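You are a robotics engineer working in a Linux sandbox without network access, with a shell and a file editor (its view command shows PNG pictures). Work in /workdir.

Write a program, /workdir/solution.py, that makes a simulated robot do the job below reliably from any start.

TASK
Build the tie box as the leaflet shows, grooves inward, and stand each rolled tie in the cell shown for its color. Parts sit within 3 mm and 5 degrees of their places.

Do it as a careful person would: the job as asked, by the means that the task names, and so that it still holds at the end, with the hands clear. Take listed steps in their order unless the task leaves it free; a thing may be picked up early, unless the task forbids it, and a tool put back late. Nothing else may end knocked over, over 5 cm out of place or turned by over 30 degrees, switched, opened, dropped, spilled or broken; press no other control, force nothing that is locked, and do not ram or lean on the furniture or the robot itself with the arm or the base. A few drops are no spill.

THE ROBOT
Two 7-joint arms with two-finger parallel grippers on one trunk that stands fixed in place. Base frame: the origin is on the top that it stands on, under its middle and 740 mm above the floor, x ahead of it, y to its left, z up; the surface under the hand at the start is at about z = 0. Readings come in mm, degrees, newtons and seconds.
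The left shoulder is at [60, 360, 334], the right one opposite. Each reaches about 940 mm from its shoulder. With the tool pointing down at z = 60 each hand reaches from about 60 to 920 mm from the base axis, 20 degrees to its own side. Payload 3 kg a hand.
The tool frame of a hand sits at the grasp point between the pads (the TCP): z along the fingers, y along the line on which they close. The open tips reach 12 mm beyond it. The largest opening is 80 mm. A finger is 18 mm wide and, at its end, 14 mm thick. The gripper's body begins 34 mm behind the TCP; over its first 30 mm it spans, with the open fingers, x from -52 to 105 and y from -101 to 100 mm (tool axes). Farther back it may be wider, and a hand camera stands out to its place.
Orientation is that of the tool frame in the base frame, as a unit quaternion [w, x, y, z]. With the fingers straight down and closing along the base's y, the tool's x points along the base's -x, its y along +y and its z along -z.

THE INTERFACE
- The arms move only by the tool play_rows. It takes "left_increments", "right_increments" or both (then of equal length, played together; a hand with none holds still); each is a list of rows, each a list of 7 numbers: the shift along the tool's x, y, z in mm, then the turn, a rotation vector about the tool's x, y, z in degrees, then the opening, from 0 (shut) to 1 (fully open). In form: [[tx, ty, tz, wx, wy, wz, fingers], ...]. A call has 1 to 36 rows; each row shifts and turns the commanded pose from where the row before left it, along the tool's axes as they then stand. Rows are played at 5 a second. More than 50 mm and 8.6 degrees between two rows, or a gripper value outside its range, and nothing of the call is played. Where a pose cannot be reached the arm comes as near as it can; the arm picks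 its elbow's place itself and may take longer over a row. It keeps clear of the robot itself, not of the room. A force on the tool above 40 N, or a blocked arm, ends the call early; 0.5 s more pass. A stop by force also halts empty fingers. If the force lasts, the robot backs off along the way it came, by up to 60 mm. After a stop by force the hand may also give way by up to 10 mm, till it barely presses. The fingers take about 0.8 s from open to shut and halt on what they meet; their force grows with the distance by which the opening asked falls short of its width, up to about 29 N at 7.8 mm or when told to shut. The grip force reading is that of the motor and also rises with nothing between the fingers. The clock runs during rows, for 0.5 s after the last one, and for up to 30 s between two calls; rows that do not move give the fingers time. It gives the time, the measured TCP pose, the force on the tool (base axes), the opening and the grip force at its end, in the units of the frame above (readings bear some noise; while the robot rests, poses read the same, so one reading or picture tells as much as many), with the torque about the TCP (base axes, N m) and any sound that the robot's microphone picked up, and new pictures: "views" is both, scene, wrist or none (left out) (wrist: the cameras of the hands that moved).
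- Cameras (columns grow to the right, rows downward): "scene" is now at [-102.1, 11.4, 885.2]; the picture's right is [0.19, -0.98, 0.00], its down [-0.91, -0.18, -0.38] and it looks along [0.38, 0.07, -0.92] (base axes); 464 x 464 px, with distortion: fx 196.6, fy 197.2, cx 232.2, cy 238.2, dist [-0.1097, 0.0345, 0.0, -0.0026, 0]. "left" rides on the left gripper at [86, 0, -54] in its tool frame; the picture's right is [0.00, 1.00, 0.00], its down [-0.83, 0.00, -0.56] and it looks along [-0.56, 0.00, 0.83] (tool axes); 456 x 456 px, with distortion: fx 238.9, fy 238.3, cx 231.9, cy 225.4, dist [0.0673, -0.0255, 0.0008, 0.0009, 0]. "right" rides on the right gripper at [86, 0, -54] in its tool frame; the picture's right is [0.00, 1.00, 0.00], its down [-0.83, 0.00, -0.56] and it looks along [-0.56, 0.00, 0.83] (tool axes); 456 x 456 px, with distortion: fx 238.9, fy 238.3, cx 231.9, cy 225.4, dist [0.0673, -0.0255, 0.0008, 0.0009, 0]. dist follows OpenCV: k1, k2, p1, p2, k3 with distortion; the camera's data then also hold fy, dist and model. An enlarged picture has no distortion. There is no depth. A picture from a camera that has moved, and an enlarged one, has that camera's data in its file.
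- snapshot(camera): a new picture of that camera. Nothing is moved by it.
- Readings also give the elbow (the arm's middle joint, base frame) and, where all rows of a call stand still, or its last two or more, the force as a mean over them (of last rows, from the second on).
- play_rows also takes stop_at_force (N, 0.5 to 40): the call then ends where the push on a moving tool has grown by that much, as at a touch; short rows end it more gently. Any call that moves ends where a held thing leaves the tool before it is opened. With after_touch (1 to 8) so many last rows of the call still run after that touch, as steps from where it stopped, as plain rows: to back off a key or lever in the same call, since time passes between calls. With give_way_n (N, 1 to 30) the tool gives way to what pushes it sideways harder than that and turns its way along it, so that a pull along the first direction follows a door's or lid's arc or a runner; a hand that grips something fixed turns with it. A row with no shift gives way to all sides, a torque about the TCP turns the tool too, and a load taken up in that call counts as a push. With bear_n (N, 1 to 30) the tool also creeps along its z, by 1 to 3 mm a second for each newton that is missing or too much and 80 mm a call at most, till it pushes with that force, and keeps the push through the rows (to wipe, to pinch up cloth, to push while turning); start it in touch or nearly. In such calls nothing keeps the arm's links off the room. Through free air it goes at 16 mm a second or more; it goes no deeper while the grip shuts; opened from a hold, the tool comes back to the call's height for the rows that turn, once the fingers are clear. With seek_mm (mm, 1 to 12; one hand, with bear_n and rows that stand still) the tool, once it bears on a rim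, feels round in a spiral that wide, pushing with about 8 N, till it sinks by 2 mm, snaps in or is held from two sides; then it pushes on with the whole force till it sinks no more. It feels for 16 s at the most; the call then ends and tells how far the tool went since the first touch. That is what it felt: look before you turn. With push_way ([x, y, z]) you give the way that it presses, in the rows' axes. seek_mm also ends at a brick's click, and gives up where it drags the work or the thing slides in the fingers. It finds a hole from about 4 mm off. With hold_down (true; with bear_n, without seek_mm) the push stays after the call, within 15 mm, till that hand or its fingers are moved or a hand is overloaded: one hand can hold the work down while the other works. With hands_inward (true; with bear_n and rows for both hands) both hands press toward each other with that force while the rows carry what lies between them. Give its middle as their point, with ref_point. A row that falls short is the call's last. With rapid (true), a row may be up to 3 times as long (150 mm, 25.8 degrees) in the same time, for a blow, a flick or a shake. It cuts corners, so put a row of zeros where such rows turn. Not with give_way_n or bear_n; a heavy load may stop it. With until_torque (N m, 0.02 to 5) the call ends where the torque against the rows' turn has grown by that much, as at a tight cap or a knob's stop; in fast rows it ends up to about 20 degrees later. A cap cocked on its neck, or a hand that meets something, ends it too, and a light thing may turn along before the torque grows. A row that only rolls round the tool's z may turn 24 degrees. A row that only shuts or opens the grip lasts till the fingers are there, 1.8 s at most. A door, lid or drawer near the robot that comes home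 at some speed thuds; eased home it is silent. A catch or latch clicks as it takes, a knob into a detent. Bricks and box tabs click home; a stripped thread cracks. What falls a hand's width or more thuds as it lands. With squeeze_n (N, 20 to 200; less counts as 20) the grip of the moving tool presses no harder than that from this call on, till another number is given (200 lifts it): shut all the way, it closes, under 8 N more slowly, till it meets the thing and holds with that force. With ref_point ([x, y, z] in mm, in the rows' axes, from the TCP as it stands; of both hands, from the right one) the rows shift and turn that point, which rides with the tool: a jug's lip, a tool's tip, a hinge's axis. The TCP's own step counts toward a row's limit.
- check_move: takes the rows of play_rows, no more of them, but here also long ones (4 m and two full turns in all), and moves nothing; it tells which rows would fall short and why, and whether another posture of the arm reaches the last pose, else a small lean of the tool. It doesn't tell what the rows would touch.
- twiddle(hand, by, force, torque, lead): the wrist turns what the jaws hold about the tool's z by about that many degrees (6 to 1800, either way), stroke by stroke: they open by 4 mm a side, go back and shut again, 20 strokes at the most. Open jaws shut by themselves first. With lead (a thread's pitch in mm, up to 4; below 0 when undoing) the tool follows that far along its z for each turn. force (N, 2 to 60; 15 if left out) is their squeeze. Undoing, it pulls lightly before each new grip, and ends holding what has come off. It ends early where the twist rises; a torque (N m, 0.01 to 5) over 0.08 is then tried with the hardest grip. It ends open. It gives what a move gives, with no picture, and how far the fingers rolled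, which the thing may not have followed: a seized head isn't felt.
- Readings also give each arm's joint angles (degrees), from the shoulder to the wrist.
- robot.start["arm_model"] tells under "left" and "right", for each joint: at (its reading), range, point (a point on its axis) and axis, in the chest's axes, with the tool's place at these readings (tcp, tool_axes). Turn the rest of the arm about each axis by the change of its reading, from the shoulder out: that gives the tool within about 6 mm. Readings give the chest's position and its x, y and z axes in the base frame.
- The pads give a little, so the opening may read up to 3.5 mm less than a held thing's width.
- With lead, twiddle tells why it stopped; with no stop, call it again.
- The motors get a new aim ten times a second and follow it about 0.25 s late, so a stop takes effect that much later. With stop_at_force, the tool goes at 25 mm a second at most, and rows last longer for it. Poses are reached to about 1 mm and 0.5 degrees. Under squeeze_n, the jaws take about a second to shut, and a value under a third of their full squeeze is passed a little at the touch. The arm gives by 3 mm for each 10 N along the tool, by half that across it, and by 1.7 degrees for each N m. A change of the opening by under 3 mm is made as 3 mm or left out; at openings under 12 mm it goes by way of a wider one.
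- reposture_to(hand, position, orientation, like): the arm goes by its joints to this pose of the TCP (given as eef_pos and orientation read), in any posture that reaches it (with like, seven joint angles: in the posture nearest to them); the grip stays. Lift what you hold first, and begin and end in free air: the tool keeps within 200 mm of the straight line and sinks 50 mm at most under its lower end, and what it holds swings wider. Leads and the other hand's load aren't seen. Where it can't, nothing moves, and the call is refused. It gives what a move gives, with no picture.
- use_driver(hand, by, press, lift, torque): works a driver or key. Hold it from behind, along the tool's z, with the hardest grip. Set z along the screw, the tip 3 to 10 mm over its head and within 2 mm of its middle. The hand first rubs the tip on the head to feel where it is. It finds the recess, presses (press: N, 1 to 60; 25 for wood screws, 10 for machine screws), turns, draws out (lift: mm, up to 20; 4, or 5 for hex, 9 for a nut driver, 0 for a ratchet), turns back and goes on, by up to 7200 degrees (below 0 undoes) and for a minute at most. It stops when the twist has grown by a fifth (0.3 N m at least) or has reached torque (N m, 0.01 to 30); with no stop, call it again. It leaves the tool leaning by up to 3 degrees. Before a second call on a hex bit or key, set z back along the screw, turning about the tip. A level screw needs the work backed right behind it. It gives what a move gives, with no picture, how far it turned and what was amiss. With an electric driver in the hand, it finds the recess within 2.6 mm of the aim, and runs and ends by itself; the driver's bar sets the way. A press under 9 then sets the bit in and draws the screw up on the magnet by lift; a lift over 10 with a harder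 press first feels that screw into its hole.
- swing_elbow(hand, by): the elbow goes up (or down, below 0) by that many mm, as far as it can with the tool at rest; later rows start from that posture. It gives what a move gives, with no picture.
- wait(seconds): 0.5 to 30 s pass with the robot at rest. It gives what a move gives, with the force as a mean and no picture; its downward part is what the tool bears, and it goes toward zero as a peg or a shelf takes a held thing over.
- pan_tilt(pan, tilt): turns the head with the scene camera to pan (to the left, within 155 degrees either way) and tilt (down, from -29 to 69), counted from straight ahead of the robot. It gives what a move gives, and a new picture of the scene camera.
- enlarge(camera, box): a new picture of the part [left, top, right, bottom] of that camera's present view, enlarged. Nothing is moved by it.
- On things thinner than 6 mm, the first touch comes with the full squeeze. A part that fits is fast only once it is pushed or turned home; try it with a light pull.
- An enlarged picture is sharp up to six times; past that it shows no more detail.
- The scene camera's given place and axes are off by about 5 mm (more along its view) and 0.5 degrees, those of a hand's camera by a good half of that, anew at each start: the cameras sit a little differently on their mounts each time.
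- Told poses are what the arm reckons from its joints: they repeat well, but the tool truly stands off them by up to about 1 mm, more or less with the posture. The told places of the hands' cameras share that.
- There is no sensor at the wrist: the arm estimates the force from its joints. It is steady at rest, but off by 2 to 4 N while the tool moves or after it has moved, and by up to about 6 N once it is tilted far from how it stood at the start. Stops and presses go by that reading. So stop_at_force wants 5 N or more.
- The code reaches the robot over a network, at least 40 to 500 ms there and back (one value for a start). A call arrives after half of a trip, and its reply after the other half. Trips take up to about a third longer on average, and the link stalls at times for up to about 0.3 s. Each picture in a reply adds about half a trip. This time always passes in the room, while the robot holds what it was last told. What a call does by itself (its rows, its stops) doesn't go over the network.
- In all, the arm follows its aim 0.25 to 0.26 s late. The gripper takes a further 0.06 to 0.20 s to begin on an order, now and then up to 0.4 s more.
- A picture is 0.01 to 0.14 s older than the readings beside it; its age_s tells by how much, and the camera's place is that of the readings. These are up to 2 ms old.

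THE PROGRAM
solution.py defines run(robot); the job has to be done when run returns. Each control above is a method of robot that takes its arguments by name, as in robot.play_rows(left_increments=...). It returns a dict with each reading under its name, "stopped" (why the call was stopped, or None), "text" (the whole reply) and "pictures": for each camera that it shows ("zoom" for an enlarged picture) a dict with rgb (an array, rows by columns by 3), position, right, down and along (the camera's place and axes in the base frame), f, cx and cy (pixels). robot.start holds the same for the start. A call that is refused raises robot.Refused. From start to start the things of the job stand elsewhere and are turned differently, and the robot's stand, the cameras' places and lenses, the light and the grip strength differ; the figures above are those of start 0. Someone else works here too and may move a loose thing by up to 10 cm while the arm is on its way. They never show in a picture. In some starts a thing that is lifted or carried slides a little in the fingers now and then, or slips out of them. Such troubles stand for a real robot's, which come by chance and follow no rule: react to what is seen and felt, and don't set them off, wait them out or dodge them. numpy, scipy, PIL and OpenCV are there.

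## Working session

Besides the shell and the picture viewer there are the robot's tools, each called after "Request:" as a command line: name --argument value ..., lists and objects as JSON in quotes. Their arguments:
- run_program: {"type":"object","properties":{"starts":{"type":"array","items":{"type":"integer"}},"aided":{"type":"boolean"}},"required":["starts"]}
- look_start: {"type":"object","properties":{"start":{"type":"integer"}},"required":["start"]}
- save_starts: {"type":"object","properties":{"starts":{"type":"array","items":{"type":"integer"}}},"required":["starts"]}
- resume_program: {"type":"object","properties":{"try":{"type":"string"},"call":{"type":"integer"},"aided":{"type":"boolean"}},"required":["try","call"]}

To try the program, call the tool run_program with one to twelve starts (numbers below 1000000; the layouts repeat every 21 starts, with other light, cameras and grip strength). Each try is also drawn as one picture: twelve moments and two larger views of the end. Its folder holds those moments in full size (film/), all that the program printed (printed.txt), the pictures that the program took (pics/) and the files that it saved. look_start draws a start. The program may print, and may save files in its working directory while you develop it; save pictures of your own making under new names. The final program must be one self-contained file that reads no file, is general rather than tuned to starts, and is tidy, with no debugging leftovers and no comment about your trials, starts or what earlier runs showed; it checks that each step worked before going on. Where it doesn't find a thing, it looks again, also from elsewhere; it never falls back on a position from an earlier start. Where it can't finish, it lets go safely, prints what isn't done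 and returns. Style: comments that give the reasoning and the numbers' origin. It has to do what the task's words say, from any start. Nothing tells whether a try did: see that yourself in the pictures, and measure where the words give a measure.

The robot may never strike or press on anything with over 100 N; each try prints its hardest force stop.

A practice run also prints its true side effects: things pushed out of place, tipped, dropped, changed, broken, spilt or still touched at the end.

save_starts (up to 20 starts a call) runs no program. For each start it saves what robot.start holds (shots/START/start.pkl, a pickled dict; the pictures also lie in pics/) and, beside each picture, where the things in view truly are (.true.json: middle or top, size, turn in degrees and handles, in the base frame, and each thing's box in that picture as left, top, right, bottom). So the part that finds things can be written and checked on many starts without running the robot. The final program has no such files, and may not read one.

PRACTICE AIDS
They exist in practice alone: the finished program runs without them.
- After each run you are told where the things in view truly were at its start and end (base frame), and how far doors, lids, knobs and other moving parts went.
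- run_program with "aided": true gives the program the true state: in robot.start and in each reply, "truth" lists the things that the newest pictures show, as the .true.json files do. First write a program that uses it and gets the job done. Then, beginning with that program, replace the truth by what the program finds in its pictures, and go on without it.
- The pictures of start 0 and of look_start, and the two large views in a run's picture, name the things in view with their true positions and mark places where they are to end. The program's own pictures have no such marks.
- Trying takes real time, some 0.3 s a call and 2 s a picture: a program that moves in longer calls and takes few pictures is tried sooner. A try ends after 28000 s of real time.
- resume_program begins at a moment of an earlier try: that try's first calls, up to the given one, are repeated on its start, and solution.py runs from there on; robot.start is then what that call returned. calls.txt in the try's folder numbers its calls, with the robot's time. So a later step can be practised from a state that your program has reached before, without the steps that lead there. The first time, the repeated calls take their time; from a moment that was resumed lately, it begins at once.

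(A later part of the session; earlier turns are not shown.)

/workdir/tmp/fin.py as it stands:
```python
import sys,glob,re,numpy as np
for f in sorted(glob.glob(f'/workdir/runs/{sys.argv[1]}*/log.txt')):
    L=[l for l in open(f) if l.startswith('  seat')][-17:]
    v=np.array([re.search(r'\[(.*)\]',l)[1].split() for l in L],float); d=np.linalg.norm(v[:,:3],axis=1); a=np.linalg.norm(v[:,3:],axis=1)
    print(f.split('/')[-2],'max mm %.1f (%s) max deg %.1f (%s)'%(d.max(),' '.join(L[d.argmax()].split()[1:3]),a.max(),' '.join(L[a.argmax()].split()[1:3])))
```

Request:
run_program --starts '[98,97,108,109,110,111,112,113,114,115,116,117]'

```text
start 98: the program ran to its end; ended at 1315 s after 806 calls; force stops 0; side effects: none; picture: runs/046_start98/film.png
truly, at the start (base frame, mm): tie box base middle [287.0, 195.0, 16.0], turned -76.0 degrees; corner post middle [93.0, 26.0, 30.0], turned 114.0 degrees; corner post middle [393.0, -112.0, 30.0], turned 72.0 degrees; corner post middle [70.0, -205.0, 30.0], turned -127.0 degrees; corner post middle [337.0, -275.0, 30.0], turned -3.0 degrees; long wall middle [279.0, 626.0, 33.0], turned -3.0 degrees; long wall middle [278.0, 590.0, 33.0], turned -3.0 degrees; long divider middle [276.0, 554.0, 31.0], turned -3.0 degrees; short wall middle [274.0, 518.0, 33.0], turned -3.0 degrees; short wall middle [272.0, 482.0, 33.0], turned -3.0 degrees; cross divider middle [270.0, 446.0, 31.0], turned -3.0 degrees; cross divider middle [268.0, 410.0, 31.0], turned -3.0 degrees; red silk tie middle [60.0, 120.0, 38.0], turned 87.0 degrees; blue silk tie middle [-27.0, -113.0, 38.0], turned 131.0 degrees; yellow silk tie middle [243.0, -15.0, 38.0], turned 85.0 degrees; green silk tie middle [106.0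, -107.0, 38.0], turned 78.0 degrees
truly, at the end (base frame, mm): tie box base middle [275.0, 98.0, 16.0], turned -76.0 degrees; corner post middle [232.0, -26.0, 48.0], turned 14.0 degrees; corner post middle [178.0, 185.0, 48.0], turned -78.0 degrees; corner post middle [319.0, 221.0, 48.0], turned -164.0 degrees; corner post middle [374.0, 11.0, 48.0], turned 104.0 degrees; long wall middle [347.0, 116.0, 43.0], turned 104.0 degrees; long wall middle [205.0, 79.0, 43.0], turned -76.0 degrees; long divider middle [277.0, 98.0, 41.0], turned -76.0 degrees; short wall middle [249.0, 203.0, 43.0], turned -165.0 degrees; short wall middle [303.0, -7.0, 43.0], turned 15.0 degrees; cross divider middle [268.0, 132.0, 41.0], turned 15.0 degrees; cross divider middle [286.0, 63.0, 41.0], turned 15.0 degrees; red silk tie middle [224.0, 158.0, 56.0], turned 12.0 degrees; blue silk tie middle [241.0, 89.0, 56.0], turned 131.0 degrees; yellow silk tie middle [259.0, 19.0, 56.0], turned 130.0 degrees; green silk tie middle [292.0, 175.0, 56.0], turned 77.0 degrees
the right arm was stopped: stopped (right hand): the held thing left the tool; the commanded pose is now the measured one; looking again
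the left arm was stopped: stopped in row 4 (left hand): the held thing left the tool; the commanded pose is now the measured one; looking again
the left arm cannot go there: it found no way there; nothing moved; looking again
the left arm cannot go there: it found no way there; nothing moved; looking again
the left arm cannot go there: it found no way there; nothing moved; looking again
the left arm cannot go there: no way is free; looking again
The box is built and each tie stands in its cell.

start 97: the program ran to its end; ended at 1348 s after 921 calls; force stops 0; side effects: none; picture: runs/046_start97/film.png
truly, at the start (base frame, mm): tie box base middle [274.0, 122.0, 16.0], turned -92.0 degrees; corner post middle [19.0, -138.0, 30.0], turned -123.0 degrees; corner post middle [375.0, -275.0, 30.0], turned -170.0 degrees; corner post middle [228.0, -284.0, 30.0], turned -48.0 degrees; corner post middle [370.0, -346.0, 30.0], turned -130.0 degrees; long wall middle [318.0, 503.0, 33.0], turned -23.0 degrees; long wall middle [304.0, 470.0, 33.0], turned -23.0 degrees; long divider middle [290.0, 436.0, 31.0], turned -23.0 degrees; short wall middle [277.0, 403.0, 33.0], turned -23.0 degrees; short wall middle [263.0, 370.0, 33.0], turned -23.0 degrees; cross divider middle [249.0, 337.0, 31.0], turned -23.0 degrees; cross divider middle [235.0, 304.0, 31.0], turned -23.0 degrees; red silk tie middle [491.0, -210.0, 38.0], turned -175.0 degrees; blue silk tie middle [299.0, -93.0, 38.0], turned 140.0 degrees; yellow silk tie middle [174.0, -152.0, 38.0], turned 73.0 degrees; green silk tie middle [45.0, 107.0, 38.0], turned 104.0 degrees
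truly, at the end (base frame, mm): tie box base middle [289.0, 98.0, 16.0], turned -92.0 degrees; corner post middle [367.0, 203.0, 48.0], turned 179.0 degrees; corner post middle [212.0, -8.0, 48.0], turned -2.0 degrees; corner post middle [358.0, -14.0, 48.0], turned 88.0 degrees; corner post middle [221.0, 210.0, 48.0], turned -93.0 degrees; long wall middle [216.0, 100.0, 43.0], turned -93.0 degrees; long wall middle [362.0, 94.0, 43.0], turned 88.0 degrees; long divider middle [288.0, 97.0, 41.0], turned -93.0 degrees; short wall middle [284.0, -11.0, 43.0], turned -2.0 degrees; short wall middle [293.0, 206.0, 43.0], turned 177.0 degrees; cross divider middle [290.0, 132.0, 41.0], turned 178.0 degrees; cross divider middle [287.0, 61.0, 41.0], turned -2.0 degrees; red silk tie middle [257.0, 170.0, 56.0], turned -12.0 degrees; blue silk tie middle [253.0, 99.0, 56.0], turned -43.0 degrees; yellow silk tie middle [251.0, 27.0, 56.0], turned 8.0 degrees; green silk tie middle [327.0, 168.0, 56.0], turned 101.0 degrees
the long wall has turned in the fingers; looking again
the left arm cannot go there: it falls short; looking again
The box is built and each tie stands in its cell.

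start 108: the program ran to its end; ended at 1117 s after 659 calls; force stops 0; side effects: none; picture: runs/046_start108/film.png
truly, at the start (base frame, mm): tie box base middle [301.0, 207.0, 16.0], turned -93.0 degrees; corner post middle [436.0, -73.0, 30.0], turned -50.0 degrees; corner post middle [442.0, 67.0, 30.0], turned 140.0 degrees; corner post middle [410.0, -194.0, 30.0], turned 65.0 degrees; corner post middle [45.0, -80.0, 30.0], turned -57.0 degrees; long wall middle [201.0, 629.0, 33.0], turned 21.0 degrees; long wall middle [214.0, 596.0, 33.0], turned 21.0 degrees; long divider middle [226.0, 562.0, 31.0], turned 21.0 degrees; short wall middle [239.0, 528.0, 33.0], turned 21.0 degrees; short wall middle [252.0, 494.0, 33.0], turned 21.0 degrees; cross divider middle [264.0, 461.0, 31.0], turned 21.0 degrees; cross divider middle [277.0, 427.0, 31.0], turned 21.0 degrees; red silk tie middle [267.0, -266.0, 38.0], turned -169.0 degrees; blue silk tie middle [113.0, 238.0, 38.0], turned 173.0 degrees; yellow silk tie middle [508.0, -152.0, 38.0], turned -142.0 degrees; green silk tie middle [137.0, -31.0, 38.0], turned 176.0 degrees
truly, at the end (base frame, mm): tie box base middle [320.0, 183.0, 16.0], turned -93.0 degrees; corner post middle [252.0, 295.0, 48.0], turned -94.0 degrees; corner post middle [398.0, 288.0, 48.0], turned 178.0 degrees; corner post middle [241.0, 78.0, 48.0], turned -3.0 degrees; corner post middle [388.0, 71.0, 48.0], turned 87.0 degrees; long wall middle [393.0, 180.0, 43.0], turned 87.0 degrees; long wall middle [246.0, 187.0, 43.0], turned -93.0 degrees; long divider middle [319.0, 184.0, 41.0], turned -93.0 degrees; short wall middle [325.0, 292.0, 43.0], turned 177.0 degrees; short wall middle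 [314.0, 74.0, 43.0], turned -3.0 degrees; cross divider middle [321.0, 219.0, 41.0], turned -3.0 degrees; cross divider middle [318.0, 148.0, 41.0], turned -3.0 degrees; red silk tie middle [287.0, 254.0, 56.0], turned 142.0 degrees; blue silk tie middle [284.0, 185.0, 56.0], turned 110.0 degrees; yellow silk tie middle [279.0, 113.0, 56.0], turned -39.0 degrees; green silk tie middle [359.0, 253.0, 56.0], turned 24.0 degrees
The box is built and each tie stands in its cell.

start 109: the program ran to its end; ended at 863 s after 661 calls; force stops 0; side effects: none; picture: runs/046_start109/film.png
truly, at the start (base frame, mm): tie box base middle [318.0, 212.0, 16.0], turned -88.0 degrees; corner post middle [407.0, -114.0, 30.0], turned -167.0 degrees; corner post middle [272.0, -42.0, 30.0], turned -171.0 degrees; corner post middle [213.0, -21.0, 30.0], turned -129.0 degrees; corner post middle [101.0, 155.0, 30.0], turned 9.0 degrees; long wall middle [263.0, 585.0, 33.0], turned 33.0 degrees; long wall middle [283.0, 555.0, 33.0], turned 33.0 degrees; long divider middle [302.0, 525.0, 31.0], turned 33.0 degrees; short wall middle [322.0, 494.0, 33.0], turned 33.0 degrees; short wall middle [342.0, 464.0, 33.0], turned 33.0 degrees; cross divider middle [362.0, 434.0, 31.0], turned 33.0 degrees; cross divider middle [381.0, 404.0, 31.0], turned 33.0 degrees; red silk tie middle [346.0, -48.0, 38.0], turned 69.0 degrees; blue silk tie middle [308.0, -141.0, 38.0], turned 153.0 degrees; yellow silk tie middle [539.0, 13.0, 38.0], turned -39.0 degrees; green silk tie middle [200.0, -256.0, 38.0], turned 132.0 degrees
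truly, at the end (base frame, mm): tie box base middle [318.0, 212.0, 16.0], turned -88.0 degrees; corner post middle [241.0, 318.0, 48.0], turned -89.0 degrees; corner post middle [388.0, 322.0, 48.0], turned -177.0 degrees; corner post middle [394.0, 105.0, 48.0], turned 92.0 degrees; corner post middle [248.0, 101.0, 48.0], turned 2.0 degrees; long wall middle [244.0, 209.0, 43.0], turned -88.0 degrees; long wall middle [391.0, 213.0, 43.0], turned 92.0 degrees; long divider middle [318.0, 211.0, 41.0], turned -88.0 degrees; short wall middle [314.0, 320.0, 43.0], turned -178.0 degrees; short wall middle [322.0, 103.0, 43.0], turned 2.0 degrees; cross divider middle [319.0, 175.0, 41.0], turned 2.0 degrees; cross divider middle [318.0, 246.0, 41.0], turned 2.0 degrees; red silk tie middle [279.0, 281.0, 56.0], turned 160.0 degrees; blue silk tie middle [282.0, 210.0, 56.0], turned 79.0 degrees; yellow silk tie middle [285.0, 139.0, 56.0], turned -112.0 degrees; green silk tie middle [352.0, 283.0, 56.0], turned 103.0 degrees
The box is built and each tie stands in its cell.

start 110: the program ran to its end; ended at 912 s after 670 calls; force stops 0; side effects: none; picture: runs/046_start110/film.png
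truly, at the start (base frame, mm): tie box base middle [280.0, -91.0, 16.0], turned 88.0 degrees; corner post middle [358.0, -259.0, 30.0], turned -169.0 degrees; corner post middle [372.0, -596.0, 30.0], turned 54.0 degrees; corner post middle [197.0, -294.0, 30.0], turned 174.0 degrees; long wall middle [363.0, 317.0, 33.0], turned 1.0 degrees; long wall middle [363.0, 281.0, 33.0], turned 1.0 degrees; long divider middle [364.0, 245.0, 31.0], turned 1.0 degrees; short wall middle [364.0, 209.0, 33.0], turned 1.0 degrees; short wall middle [364.0, 173.0, 33.0], turned 1.0 degrees; cross divider middle [365.0, 137.0, 31.0], turned 1.0 degrees; cross divider middle [365.0, 101.0, 31.0], turned 1.0 degrees; red silk tie middle [338.0, -430.0, 38.0], turned 62.0 degrees; blue silk tie middle [310.0, -527.0, 38.0], turned 180.0 degrees; green silk tie middle [514.0, -392.0, 38.0], turned -153.0 degrees; purple silk tie middle [32.0, -196.0, 38.0], turned -142.0 degrees; leaflet middle [605.0, -118.0, 133.0], turned -93.0 degrees
truly, at the end (base frame, mm): tie box base middle [281.0, -91.0, 16.0], turned 88.0 degrees; corner post middle [204.0, -197.0, 48.0], turned -2.0 degrees; corner post middle [213.0, 20.0, 48.0], turned -94.0 degrees; corner post middle [350.0, -203.0, 48.0], turned 87.0 degrees; corner post middle [359.0, 14.0, 48.0], turned 178.0 degrees; long wall middle [208.0, -89.0, 43.0], turned -92.0 degrees; long wall middle [355.0, -94.0, 43.0], turned 88.0 degrees; long divider middle [282.0, -92.0, 41.0], turned 88.0 degrees; short wall middle [286.0, 17.0, 43.0], turned 178.0 degrees; short wall middle [277.0, -200.0, 43.0], turned -2.0 degrees; cross divider middle [284.0, -56.0, 41.0], turned 178.0 degrees; cross divider middle [280.0, -128.0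, 41.0], turned -2.0 degrees; red silk tie middle [314.0, -164.0, 56.0], turned 75.0 degrees; blue silk tie middle [317.0, -94.0, 56.0], turned -17.0 degrees; yellow silk tie middle [319.0, -23.0, 56.0], turned -77.0 degrees; green silk tie middle [244.0, -161.0, 56.0], turned -19.0 degrees
The box is built and each tie stands in its cell.

start 111: the program ran to its end; ended at 1040 s after 787 calls; force stops 0; side effects: none; picture: runs/046_start111/film.png
truly, at the start (base frame, mm): tie box base middle [304.0, 212.0, 16.0], turned -87.0 degrees; corner post middle [211.0, -11.0, 30.0], turned 21.0 degrees; corner post middle [340.0, -160.0, 30.0], turned -55.0 degrees; corner post middle [523.0, -200.0, 30.0], turned -52.0 degrees; corner post middle [175.0, 145.0, 30.0], turned 31.0 degrees; long wall middle [253.0, 629.0, 33.0], turned 8.0 degrees; long wall middle [259.0, 594.0, 33.0], turned 8.0 degrees; long divider middle [264.0, 558.0, 31.0], turned 8.0 degrees; short wall middle [269.0, 523.0, 33.0], turned 8.0 degrees; short wall middle [274.0, 487.0, 33.0], turned 8.0 degrees; cross divider middle [280.0, 451.0, 31.0], turned 8.0 degrees; cross divider middle [285.0, 416.0, 31.0], turned 8.0 degrees; red silk tie middle [233.0, -163.0, 38.0], turned -165.0 degrees; blue silk tie middle [55.0, 205.0, 38.0], turned -150.0 degrees; yellow silk tie middle [195.0, -293.0, 38.0], turned 56.0 degrees; green silk tie middle [65.0, -122.0, 38.0], turned 121.0 degrees
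truly, at the end (base frame, mm): tie box base middle [338.0, 191.0, 16.0], turned -86.0 degrees; corner post middle [272.0, 78.0, 48.0], turned 3.0 degrees; corner post middle [418.0, 87.0, 48.0], turned 92.0 degrees; corner post middle [259.0, 295.0, 48.0], turned -87.0 degrees; corner post middle [405.0, 304.0, 48.0], turned -176.0 degrees; long wall middle [412.0, 196.0, 43.0], turned 94.0 degrees; long wall middle [265.0, 187.0, 43.0], turned -87.0 degrees; long divider middle [339.0, 191.0, 41.0], turned -86.0 degrees; short wall middle [346.0, 83.0, 43.0], turned 4.0 degrees; short wall middle [332.0, 299.0, 43.0], turned -177.0 degrees; cross divider middle [337.0, 227.0, 41.0], turned 4.0 degrees; cross divider middle [342.0, 156.0, 41.0], turned 4.0 degrees; red silk tie middle [298.0, 259.0, 56.0], turned 105.0 degrees; blue silk tie middle [304.0, 188.0, 56.0], turned -102.0 degrees; yellow silk tie middle [308.0, 118.0, 56.0], turned -90.0 degrees; green silk tie middle [369.0, 262.0, 56.0], turned -175.0 degrees
the left arm was stopped: stopped in row 4 (left hand): the held thing left the tool; the commanded pose is now the measured one; looking again
the right arm was stopped: stopped in row 3 (right hand): the held thing left the tool; the commanded pose is now the measured one; looking again
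the right arm was stopped: stopped in row 3 (right hand): the held thing left the tool; the commanded pose is now the measured one; looking again
The box is built and each tie stands in its cell.

start 112: the program ran to its end; ended at 1101 s after 793 calls; force stops 0; side effects: none; picture: runs/046_start112/film.png
truly, at the start (base frame, mm): tie box base middle [254.0, 289.0, 16.0], turned -78.0 degrees; corner post middle [184.0, 95.0, 30.0], turned -39.0 degrees; corner post middle [184.0, 21.0, 30.0], turned 171.0 degrees; corner post middle [286.0, -144.0, 30.0], turned 84.0 degrees; corner post middle [160.0, -93.0, 30.0], turned -109.0 degrees; long wall middle [164.0, 651.0, 33.0], turned 34.0 degrees; long divider middle [184.0, 622.0, 31.0], turned 34.0 degrees; short wall middle [205.0, 592.0, 33.0], turned 34.0 degrees; short wall middle [225.0, 562.0, 33.0], turned 34.0 degrees; cross divider middle [245.0, 532.0, 31.0], turned 34.0 degrees; cross divider middle [265.0, 503.0, 31.0], turned 34.0 degrees; red silk tie middle [247.0, -31.0, 38.0], turned -110.0 degrees; blue silk tie middle [341.0, 32.0, 38.0], turned 159.0 degrees; yellow silk tie middle [424.0, -79.0, 38.0], turned 74.0 degrees; green silk tie middle [255.0, -267.0, 38.0], turned -157.0 degrees; purple silk tie middle [113.0, -224.0, 38.0], turned 144.0 degrees
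truly, at the end (base frame, mm): tie box base middle [294.0, 148.0, 16.0], turned -82.0 degrees; corner post middle [207.0, 245.0, 48.0], turned -82.0 degrees; corner post middle [351.0, 265.0, 48.0], turned -172.0 degrees; corner post middle [382.0, 50.0, 48.0], turned 98.0 degrees; corner post middle [236.0, 30.0, 48.0], turned 8.0 degrees; long wall middle [221.0, 138.0, 43.0], turned -82.0 degrees; long wall middle [366.0, 158.0, 43.0], turned 98.0 degrees; long divider middle [293.0, 148.0, 41.0], turned -82.0 degrees; short wall middle [279.0, 255.0, 43.0], turned -172.0 degrees; short wall middle [308.0, 39.0, 43.0], turned 8.0 degrees; cross divider middle [288.0, 183.0, 41.0], turned 8.0 degrees; cross divider middle [299.0, 113.0, 41.0], turned 8.0 degrees; red silk tie middle [248.0, 213.0, 56.0], turned 154.0 degrees; blue silk tie middle [258.0, 142.0, 56.0], turned -42.0 degrees; yellow silk tie middle [269.0, 72.0, 56.0], turned -53.0 degrees; green silk tie middle [319.0, 222.0, 56.0], turned 136.0 degrees
the left arm was stopped: stopped (left hand): the held thing left the tool; the commanded pose is now the measured one; looking again
the right arm was stopped: stopped in row 3 (right hand): the held thing left the tool; the commanded pose is now the measured one; looking again
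the right arm was stopped: stopped in row 3 (right hand): the held thing left the tool; the commanded pose is now the measured one; looking again
The box is built and each tie stands in its cell.

start 113: the program ran to its end; ended at 1024 s after 708 calls; force stops 0; side effects: none; picture: runs/046_start113/film.png
truly, at the start (base frame, mm): tie box base middle [269.0, 156.0, 16.0], turned 175.0 degrees; corner post middle [433.0, -231.0, 30.0], turned -118.0 degrees; corner post middle [297.0, -1.0, 30.0], turned 159.0 degrees; corner post middle [119.0, 22.0, 30.0], turned 17.0 degrees; corner post middle [288.0, -392.0, 30.0], turned 43.0 degrees; long wall middle [424.0, 529.0, 33.0], turned -20.0 degrees; long wall middle [411.0, 495.0, 33.0], turned -20.0 degrees; long divider middle [399.0, 461.0, 31.0], turned -20.0 degrees; short wall middle [387.0, 427.0, 33.0], turned -20.0 degrees; short wall middle [375.0, 393.0, 33.0], turned -20.0 degrees; cross divider middle [363.0, 359.0, 31.0], turned -20.0 degrees; cross divider middle [351.0, 325.0, 31.0], turned -20.0 degrees; red silk tie middle [198.0, 6.0, 38.0], turned -172.0 degrees; blue silk tie middle [280.0, -143.0, 38.0], turned -106.0 degrees; yellow silk tie middle [498.0, -323.0, 38.0], turned 97.0 degrees; green silk tie middle [48.0, -224.0, 38.0], turned 170.0 degrees
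truly, at the end (base frame, mm): tie box base middle [305.0, 136.0, 16.0], turned 176.0 degrees; corner post middle [191.0, 71.0, 48.0], turned -7.0 degrees; corner post middle [202.0, 217.0, 48.0], turned -93.0 degrees; corner post middle [418.0, 201.0, 48.0], turned 175.0 degrees; corner post middle [407.0, 55.0, 48.0], turned 86.0 degrees; long wall middle [310.0, 209.0, 43.0], turned 175.0 degrees; long wall middle [299.0, 63.0, 43.0], turned -4.0 degrees; long divider middle [305.0, 136.0, 41.0], turned -4.0 degrees; short wall middle [197.0, 144.0, 43.0], turned -94.0 degrees; short wall middle [413.0, 128.0, 43.0], turned 86.0 degrees; cross divider middle [340.0, 134.0, 41.0], turned -94.0 degrees; cross divider middle [270.0, 140.0, 41.0], turned 86.0 degrees; red silk tie middle [377.0, 165.0, 56.0], turned -85.0 degrees; blue silk tie middle [308.0, 172.0, 56.0], turned -95.0 degrees; yellow silk tie middle [238.0, 176.0, 56.0], turned -86.0 degrees; green silk tie middle [373.0, 96.0, 56.0], turned -134.0 degrees
the left arm cannot go there: it falls short; looking again
the left arm cannot go there: it falls short; looking again
The box is built and each tie stands in its cell.

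start 114: the program ran to its end; ended at 1328 s after 742 calls; force stops 0; side effects: none; picture: runs/046_start114/film.png
truly, at the start (base frame, mm): tie box base middle [302.0, 27.0, 16.0], turned 5.0 degrees; corner post middle [435.0, -203.0, 30.0], turned 166.0 degrees; corner post middle [348.0, -307.0, 30.0], turned 1.0 degrees; corner post middle [234.0, -122.0, 30.0], turned -108.0 degrees; long wall middle [302.0, 387.0, 33.0], turned -25.0 degrees; long wall middle [286.0, 355.0, 33.0], turned -25.0 degrees; long divider middle [271.0, 322.0, 31.0], turned -25.0 degrees; short wall middle [256.0, 289.0, 33.0], turned -25.0 degrees; short wall middle [241.0, 257.0, 33.0], turned -25.0 degrees; cross divider middle [226.0, 224.0, 31.0], turned -25.0 degrees; cross divider middle [211.0, 191.0, 31.0], turned -25.0 degrees; red silk tie middle [497.0, -274.0, 38.0], turned 8.0 degrees; blue silk tie middle [346.0, -156.0, 38.0], turned 148.0 degrees; yellow silk tie middle [279.0, -338.0, 38.0], turned 2.0 degrees; green silk tie middle [479.0, -379.0, 38.0], turned 98.0 degrees; purple silk tie middle [51.0, -164.0, 38.0], turned -15.0 degrees
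truly, at the end (base frame, mm): tie box base middle [302.0, 27.0, 16.0], turned 5.0 degrees; corner post middle [188.0, 91.0, 48.0], turned -85.0 degrees; corner post middle [417.0, -37.0, 48.0], turned 95.0 degrees; corner post middle [404.0, 109.0, 48.0], turned -176.0 degrees; corner post middle [200.0, -55.0, 48.0], turned 5.0 degrees; long wall middle [308.0, -45.0, 43.0], turned 5.0 degrees; long wall middle [295.0, 100.0, 43.0], turned -175.0 degrees; long divider middle [302.0, 27.0, 41.0], turned -175.0 degrees; short wall middle [411.0, 36.0, 43.0], turned 95.0 degrees; short wall middle [194.0, 18.0, 43.0], turned -85.0 degrees; cross divider middle [266.0, 24.0, 41.0], turned -85.0 degrees; cross divider middle [337.0, 30.0, 41.0], turned -85.0 degrees; red silk tie middle [234.0, -14.0, 56.0], turned -62.0 degrees; blue silk tie middle [305.0, -7.0, 56.0], turned 137.0 degrees; yellow silk tie middle [376.0, -2.0, 56.0], turned -83.0 degrees; green silk tie middle [229.0, 57.0, 56.0], turned -93.0 degrees
the left arm was stopped: stopped in row 3 (left hand): the held thing left the tool; the commanded pose is now the measured one; looking again
the left arm was stopped: stopped in row 3 (left hand): the held thing left the tool; the commanded pose is now the measured one; looking again
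the left arm was stopped: stopped in row 3 (left hand): the held thing left the tool; the commanded pose is now the measured one; looking again
The box is built and each tie stands in its cell.

start 115: the program ran to its end; ended at 1038 s after 728 calls; force stops 0; side effects: none; picture: runs/046_start115/film.png
truly, at the start (base frame, mm): tie box base middle [270.0, 206.0, 16.0], turned -97.0 degrees; corner post middle [256.0, -5.0, 30.0], turned 164.0 degrees; corner post middle [438.0, -53.0, 30.0], turned 95.0 degrees; corner post middle [86.0, 183.0, 30.0], turned -39.0 degrees; corner post middle [222.0, -165.0, 30.0], turned 162.0 degrees; long wall middle [419.0, 611.0, 33.0], turned -14.0 degrees; long wall middle [411.0, 576.0, 33.0], turned -14.0 degrees; long divider middle [402.0, 541.0, 31.0], turned -14.0 degrees; short wall middle [393.0, 506.0, 33.0], turned -14.0 degrees; short wall middle [384.0, 471.0, 33.0], turned -14.0 degrees; cross divider middle [375.0, 436.0, 31.0], turned -14.0 degrees; cross divider middle [366.0, 401.0, 31.0], turned -14.0 degrees; red silk tie middle [212.0, -276.0, 38.0], turned -179.0 degrees; blue silk tie middle [144.0, 1.0, 38.0], turned 104.0 degrees; yellow silk tie middle [349.0, -314.0, 38.0], turned 135.0 degrees; green silk tie middle [300.0, -211.0, 38.0], turned 54.0 degrees
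truly, at the end (base frame, mm): tie box base middle [326.0, 210.0, 16.0], turned -96.0 degrees; corner post middle [387.0, 94.0, 48.0], turned 84.0 degrees; corner post middle [241.0, 110.0, 48.0], turned -5.0 degrees; corner post middle [265.0, 325.0, 48.0], turned -98.0 degrees; corner post middle [410.0, 310.0, 48.0], turned 174.0 degrees; long wall middle [252.0, 218.0, 43.0], turned -96.0 degrees; long wall middle [399.0, 201.0, 43.0], turned 84.0 degrees; long divider middle [325.0, 210.0, 41.0], turned -96.0 degrees; short wall middle [337.0, 318.0, 43.0], turned 174.0 degrees; short wall middle [314.0, 102.0, 43.0], turned -6.0 degrees; cross divider middle [329.0, 245.0, 41.0], turned -6.0 degrees; cross divider middle [321.0, 174.0, 41.0], turned -7.0 degrees; red silk tie middle [297.0, 284.0, 56.0], turned 85.0 degrees; blue silk tie middle [290.0, 214.0, 56.0], turned -82.0 degrees; yellow silk tie middle [281.0, 143.0, 56.0], turned 159.0 degrees; green silk tie middle [368.0, 276.0, 56.0], turned 93.0 degrees
the left arm was stopped: stopped in row 3 (left hand): the held thing left the tool; the commanded pose is now the measured one; looking again
The box is built and each tie stands in its cell.

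start 116: the program ran to its end; ended at 1247 s after 822 calls; force stops 0; side effects: none; picture: runs/046_start116/film.png
truly, at the start (base frame, mm): tie box base middle [296.0, 228.0, 16.0], turned -7.0 degrees; corner post middle [443.0, 0.0, 30.0], turned 79.0 degrees; corner post middle [126.0, 102.0, 30.0], turned -77.0 degrees; corner post middle [188.0, 34.0, 30.0], turned -146.0 degrees; long wall middle [312.0, 594.0, 33.0], turned -2.0 degrees; long wall middle [311.0, 558.0, 33.0], turned -2.0 degrees; long divider middle [310.0, 522.0, 31.0], turned -2.0 degrees; short wall middle [309.0, 486.0, 33.0], turned -2.0 degrees; short wall middle [308.0, 450.0, 33.0], turned -2.0 degrees; cross divider middle [306.0, 414.0, 31.0], turned -2.0 degrees; cross divider middle [305.0, 378.0, 31.0], turned -2.0 degrees; red silk tie middle [348.0, 32.0, 38.0], turned 157.0 degrees; blue silk tie middle [101.0, -191.0, 38.0], turned -11.0 degrees; yellow silk tie middle [277.0, -178.0, 38.0], turned -12.0 degrees; green silk tie middle [232.0, -308.0, 38.0], turned -43.0 degrees; purple silk tie middle [212.0, -42.0, 38.0], turned 98.0 degrees
truly, at the end (base frame, mm): tie box base middle [328.0, 195.0, 16.0], turned -4.0 degrees; corner post middle [442.0, 260.0, 48.0], turned 176.0 degrees; corner post middle [225.0, 276.0, 48.0], turned -94.0 degrees; corner post middle [214.0, 130.0, 48.0], turned -5.0 degrees; corner post middle [431.0, 114.0, 48.0], turned 86.0 degrees; long wall middle [334.0, 268.0, 43.0], turned 176.0 degrees; long wall middle [323.0, 122.0, 43.0], turned -4.0 degrees; long divider middle [329.0, 195.0, 41.0], turned -4.0 degrees; short wall middle [220.0, 203.0, 43.0], turned -94.0 degrees; short wall middle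 [437.0, 187.0, 43.0], turned 86.0 degrees; cross divider middle [364.0, 192.0, 41.0], turned -94.0 degrees; cross divider middle [293.0, 197.0, 41.0], turned -94.0 degrees; red silk tie middle [256.0, 165.0, 56.0], turned -57.0 degrees; blue silk tie middle [325.0, 161.0, 56.0], turned -121.0 degrees; yellow silk tie middle [395.0, 154.0, 56.0], turned 88.0 degrees; green silk tie middle [259.0, 235.0, 56.0], turned -123.0 degrees
the left arm was stopped: stopped in row 3 (left hand): the held thing left the tool; the commanded pose is now the measured one; looking again
the left arm was stopped: stopped in row 4 (left hand): the held thing left the tool; the commanded pose is now the measured one; looking again
the right arm was stopped: stopped (right hand): the held thing left the tool; the commanded pose is now the measured one; looking again
The box is built and each tie stands in its cell.

start 117: the program ran to its end; ended at 872 s after 631 calls; force stops 0; side effects: none; picture: runs/046_start117/film.png
truly, at the start (base frame, mm): tie box base middle [234.0, 97.0, 16.0], turned -65.0 degrees; corner post middle [224.0, -184.0, 30.0], turned 23.0 degrees; corner post middle [430.0, -36.0, 30.0], turned 3.0 degrees; corner post middle [181.0, -120.0, 30.0], turned -56.0 degrees; corner post middle [78.0, -168.0, 30.0], turned 36.0 degrees; long wall middle [369.0, 515.0, 33.0], turned -30.0 degrees; long wall middle [351.0, 484.0, 33.0], turned -30.0 degrees; long divider middle [334.0, 453.0, 31.0], turned -30.0 degrees; short wall middle [316.0, 421.0, 33.0], turned -30.0 degrees; short wall middle [298.0, 390.0, 33.0], turned -30.0 degrees; cross divider middle [280.0, 359.0, 31.0], turned -30.0 degrees; cross divider middle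 [262.0, 328.0, 31.0], turned -30.0 degrees; red silk tie middle [373.0, -199.0, 38.0], turned 81.0 degrees; blue silk tie middle [247.0, -109.0, 38.0], turned 165.0 degrees; yellow silk tie middle [416.0, -319.0, 38.0], turned -160.0 degrees; green silk tie middle [119.0, -232.0, 38.0], turned -2.0 degrees
truly, at the end (base frame, mm): tie box base middle [234.0, 98.0, 16.0], turned -65.0 degrees; corner post middle [346.0, 31.0, 48.0], turned 114.0 degrees; corner post middle [121.0, 165.0, 48.0], turned -66.0 degrees; corner post middle [254.0, 228.0, 48.0], turned -155.0 degrees; corner post middle [213.0, -31.0, 48.0], turned 25.0 degrees; long wall middle [300.0, 130.0, 43.0], turned 115.0 degrees; long wall middle [167.0, 67.0, 43.0], turned -65.0 degrees; long divider middle [233.0, 98.0, 41.0], turned -65.0 degrees; short wall middle [187.0, 196.0, 43.0], turned -155.0 degrees; short wall middle [279.0, 0.0, 43.0], turned 25.0 degrees; cross divider middle [248.0, 67.0, 41.0], turned -155.0 degrees; cross divider middle [218.0, 131.0, 41.0], turned 25.0 degrees; red silk tie middle [171.0, 148.0, 56.0], turned 31.0 degrees; blue silk tie middle [201.0, 83.0, 56.0], turned 145.0 degrees; yellow silk tie middle [231.0, 19.0, 56.0], turned 135.0 degrees; green silk tie middle [234.0, 177.0, 56.0], turned -34.0 degrees
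The box is built and each tie stands in its cell.
```

```bash
cd /workdir && cp solution.py tmp/sol_046.py && python tmp/fin.py 046; grep -hE "IN|DOUBT|BLOCKED" runs/046_*/printed.txt | head -3; ls runs/046_start98; cat tmp/g.sh; cat dev/log.py
```

```text
046_start108 max mm 2.1 (red tie) max deg 0.5 (corner post)
046_start109 max mm 1.3 (short wall) max deg 1.3 (corner post)
046_start110 max mm 1.1 (white tie) max deg 1.8 (corner post)
046_start111 max mm 1.6 (purple tie) max deg 1.4 (corner post)
046_start112 max mm 1.4 (long wall) max deg 0.6 (corner post)
046_start113 max mm 1.6 (yellow tie) max deg 2.6 (corner post)
046_start114 max mm 1.0 (green tie) max deg 0.8 (corner post)
046_start115 max mm 1.8 (long wall) max deg 2.0 (corner post)
046_start116 max mm 1.4 (purple tie) max deg 0.6 (corner post)
046_start117 max mm 1.8 (white tie) max deg 1.4 (corner post)
046_start97 max mm 2.1 (yellow tie) max deg 1.6 (corner post)
046_start98 max mm 1.4 (yellow tie) max deg 2.6 (corner post)
calls.txt
film
film.png
log.txt
pics
printed.txt
snaps.pkl
solution.py
states.pkl
#!/bin/sh
grep -E '=====|DROPPED|^FALLEN |MISSED|FLIPPED|handed|^down|shoved|Trouble:|REFUSED|short by|blocked|limit|SLID' /workdir/runs/$1/log.txt | sed 's/array//g; s/np.float64//g; s/  */ /g; s/\. / /g; s/=====/=/; s/<run_path>.//' | cut -c1-${2:-150}


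import pickle, time, traceback
np.set_printoptions(precision=2, suppress=True, linewidth=220)
LOG = open('log.txt', 'w')
def log(*a):
    print(*a, file=LOG, flush=True)
class Spy:
    def __init__(self, robot):
        self._r, self.start, self.Refused, self.n, self.pic = robot, robot.start, robot.Refused, 0, 0
    def __getattr__(self, name):
        f = getattr(self._r, name)
        def call(**k):
            self.n += 1
            try:
                r = f(**k)
            except self._r.Refused as e:
                log(f'#{self.n} {name} REFUSED', str(e)[:200], np.array(k.get('like', 0))); raise
            if name == 'reposture_to':
                q = np.array(r[k['hand'] + '_joint angles'])
                log(f'#{self.n} t{r["t"]:.0f} rep {k["hand"][0]}', np.array(k['position']).round(), q.round(), 'OFF %.1f' % np.abs(q - k['like']).max() if np.abs(q - k['like']).max() > 2 else '', r['stopped'] or '')
            elif name == 'play_rows':
                h = 'left' if 'left_increments' in k else 'right'; rows = np.array(k[h + '_increments'])
                log(f'#{self.n} t{r["t"]:.0f} rows {h[0]} {len(rows)}', np.array(r[h + '_eef_pos']), 'F', np.array(r[h + '_wrist_force']), 'T', np.array(r[h + '_torque']), 'w', r[h + '_width'], 
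                    *[l[:160] for l in r['text'].split('\n') if not re.match(r'[\w ,]+: [\[\d-]', l) and l.strip() and 'as was asked' not in l][:3], 'STOP' * bool(r['stopped']))
            elif name == 'wait':
                pass
            elif name == 'enlarge':
                log(f'#{self.n} pic', k['camera'], k['box'])
            return r
        return call

_shoot=Lookout.shoot
STATES=open('states.pkl','wb')
def _sh(self,hand=None,points=None):
    p=_shoot(self,hand,points)
    pickle.dump(dict(call=self.robot.n,hand=hand and hand.name,pose=p.pose,told=p.told,spheres=p.spheres,screens=[(s.pose,s.half,s.radius,m) for s,m in p.screens],
        things=[(t.name,t.pose,t.place,t.seat) for t in self.things],hands=[(h.pose,h.q,h.width,h.held and h.held.name,h.in_hand) for h in self.hands],gripped=[h.gripped for h in self.hands]),STATES); STATES.flush()
    return p
Lookout.shoot=_sh
_cal=calibrate
def calibrate(camera,pictures,base,*a):
    r,v=_cal(camera,pictures,base,*a); n=len(v)*6
    log('CAL',camera.name,v[0],'base',base.pose[:3,3],round(yaw_of(base.pose),2),'px',np.median(np.abs(r.fun[:-n])).round(3),len(r.fun),'own',np.abs(v[2:]).max(0))

# ---- snapshots of the whole state, for resuming
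import io, zlib, base64
SHAPES={'post':POST,'base':BASE,'rack':RACK,'leaflet':LEAFLET,'can':CAN,**BOARDS,**TIES}
SNAPS=open('snaps.pkl','wb')
class _P(pickle.Pickler):
    def persistent_id(s,o):
        if isinstance(o,Spy): return ('robot',)
        if isinstance(o,Shape): return next((('shape',k) for k,v in SHAPES.items() if v is o),None)
        if isinstance(o,np.ndarray) and o.ndim==3 and o.shape[0]>400: return ('img',o.shape)
        if isinstance(o,type) and o.__name__ in globals() and globals()[o.__name__] is o: return ('class',o.__name__)
    def reducer_override(s,o):
        if type(o).__name__ in ('Thing','Hand','Arm','Camera','Picture','Solid'): return (object.__new__,(type(o),),o.__dict__)
        return NotImplemented
def snap(job,what):
    b=io.BytesIO(); _P(b,4).dump(({k:v for k,v in job.__dict__.items() if k!='mishaps'},)); pickle.dump((job.robot.n,what,zlib.compress(b.getvalue())),SNAPS); SNAPS.flush(); log('SNAP',job.robot.n,what)
def unsnap(blob,robot):
    class U(pickle.Unpickler):
        def persistent_load(s,p):
            return robot if p[0]=='robot' else SHAPES[p[1]] if p[0]=='shape' else globals()[p[1]] if p[0]=='class' else np.zeros(p[1],np.float32)
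    job=Job.__new__(Job); job.__dict__.update(U(io.BytesIO(zlib.decompress(blob))).load()[0]); job.mishaps=Trouble,robot.Refused,ValueError; return job
def _wrap(name):
    f=getattr(Job,name)
    def g(self,*a):
        snap(self,name); return f(self,*a)
    setattr(Job,name,g)
_wrap('advance'); _wrap('free_hands')
```

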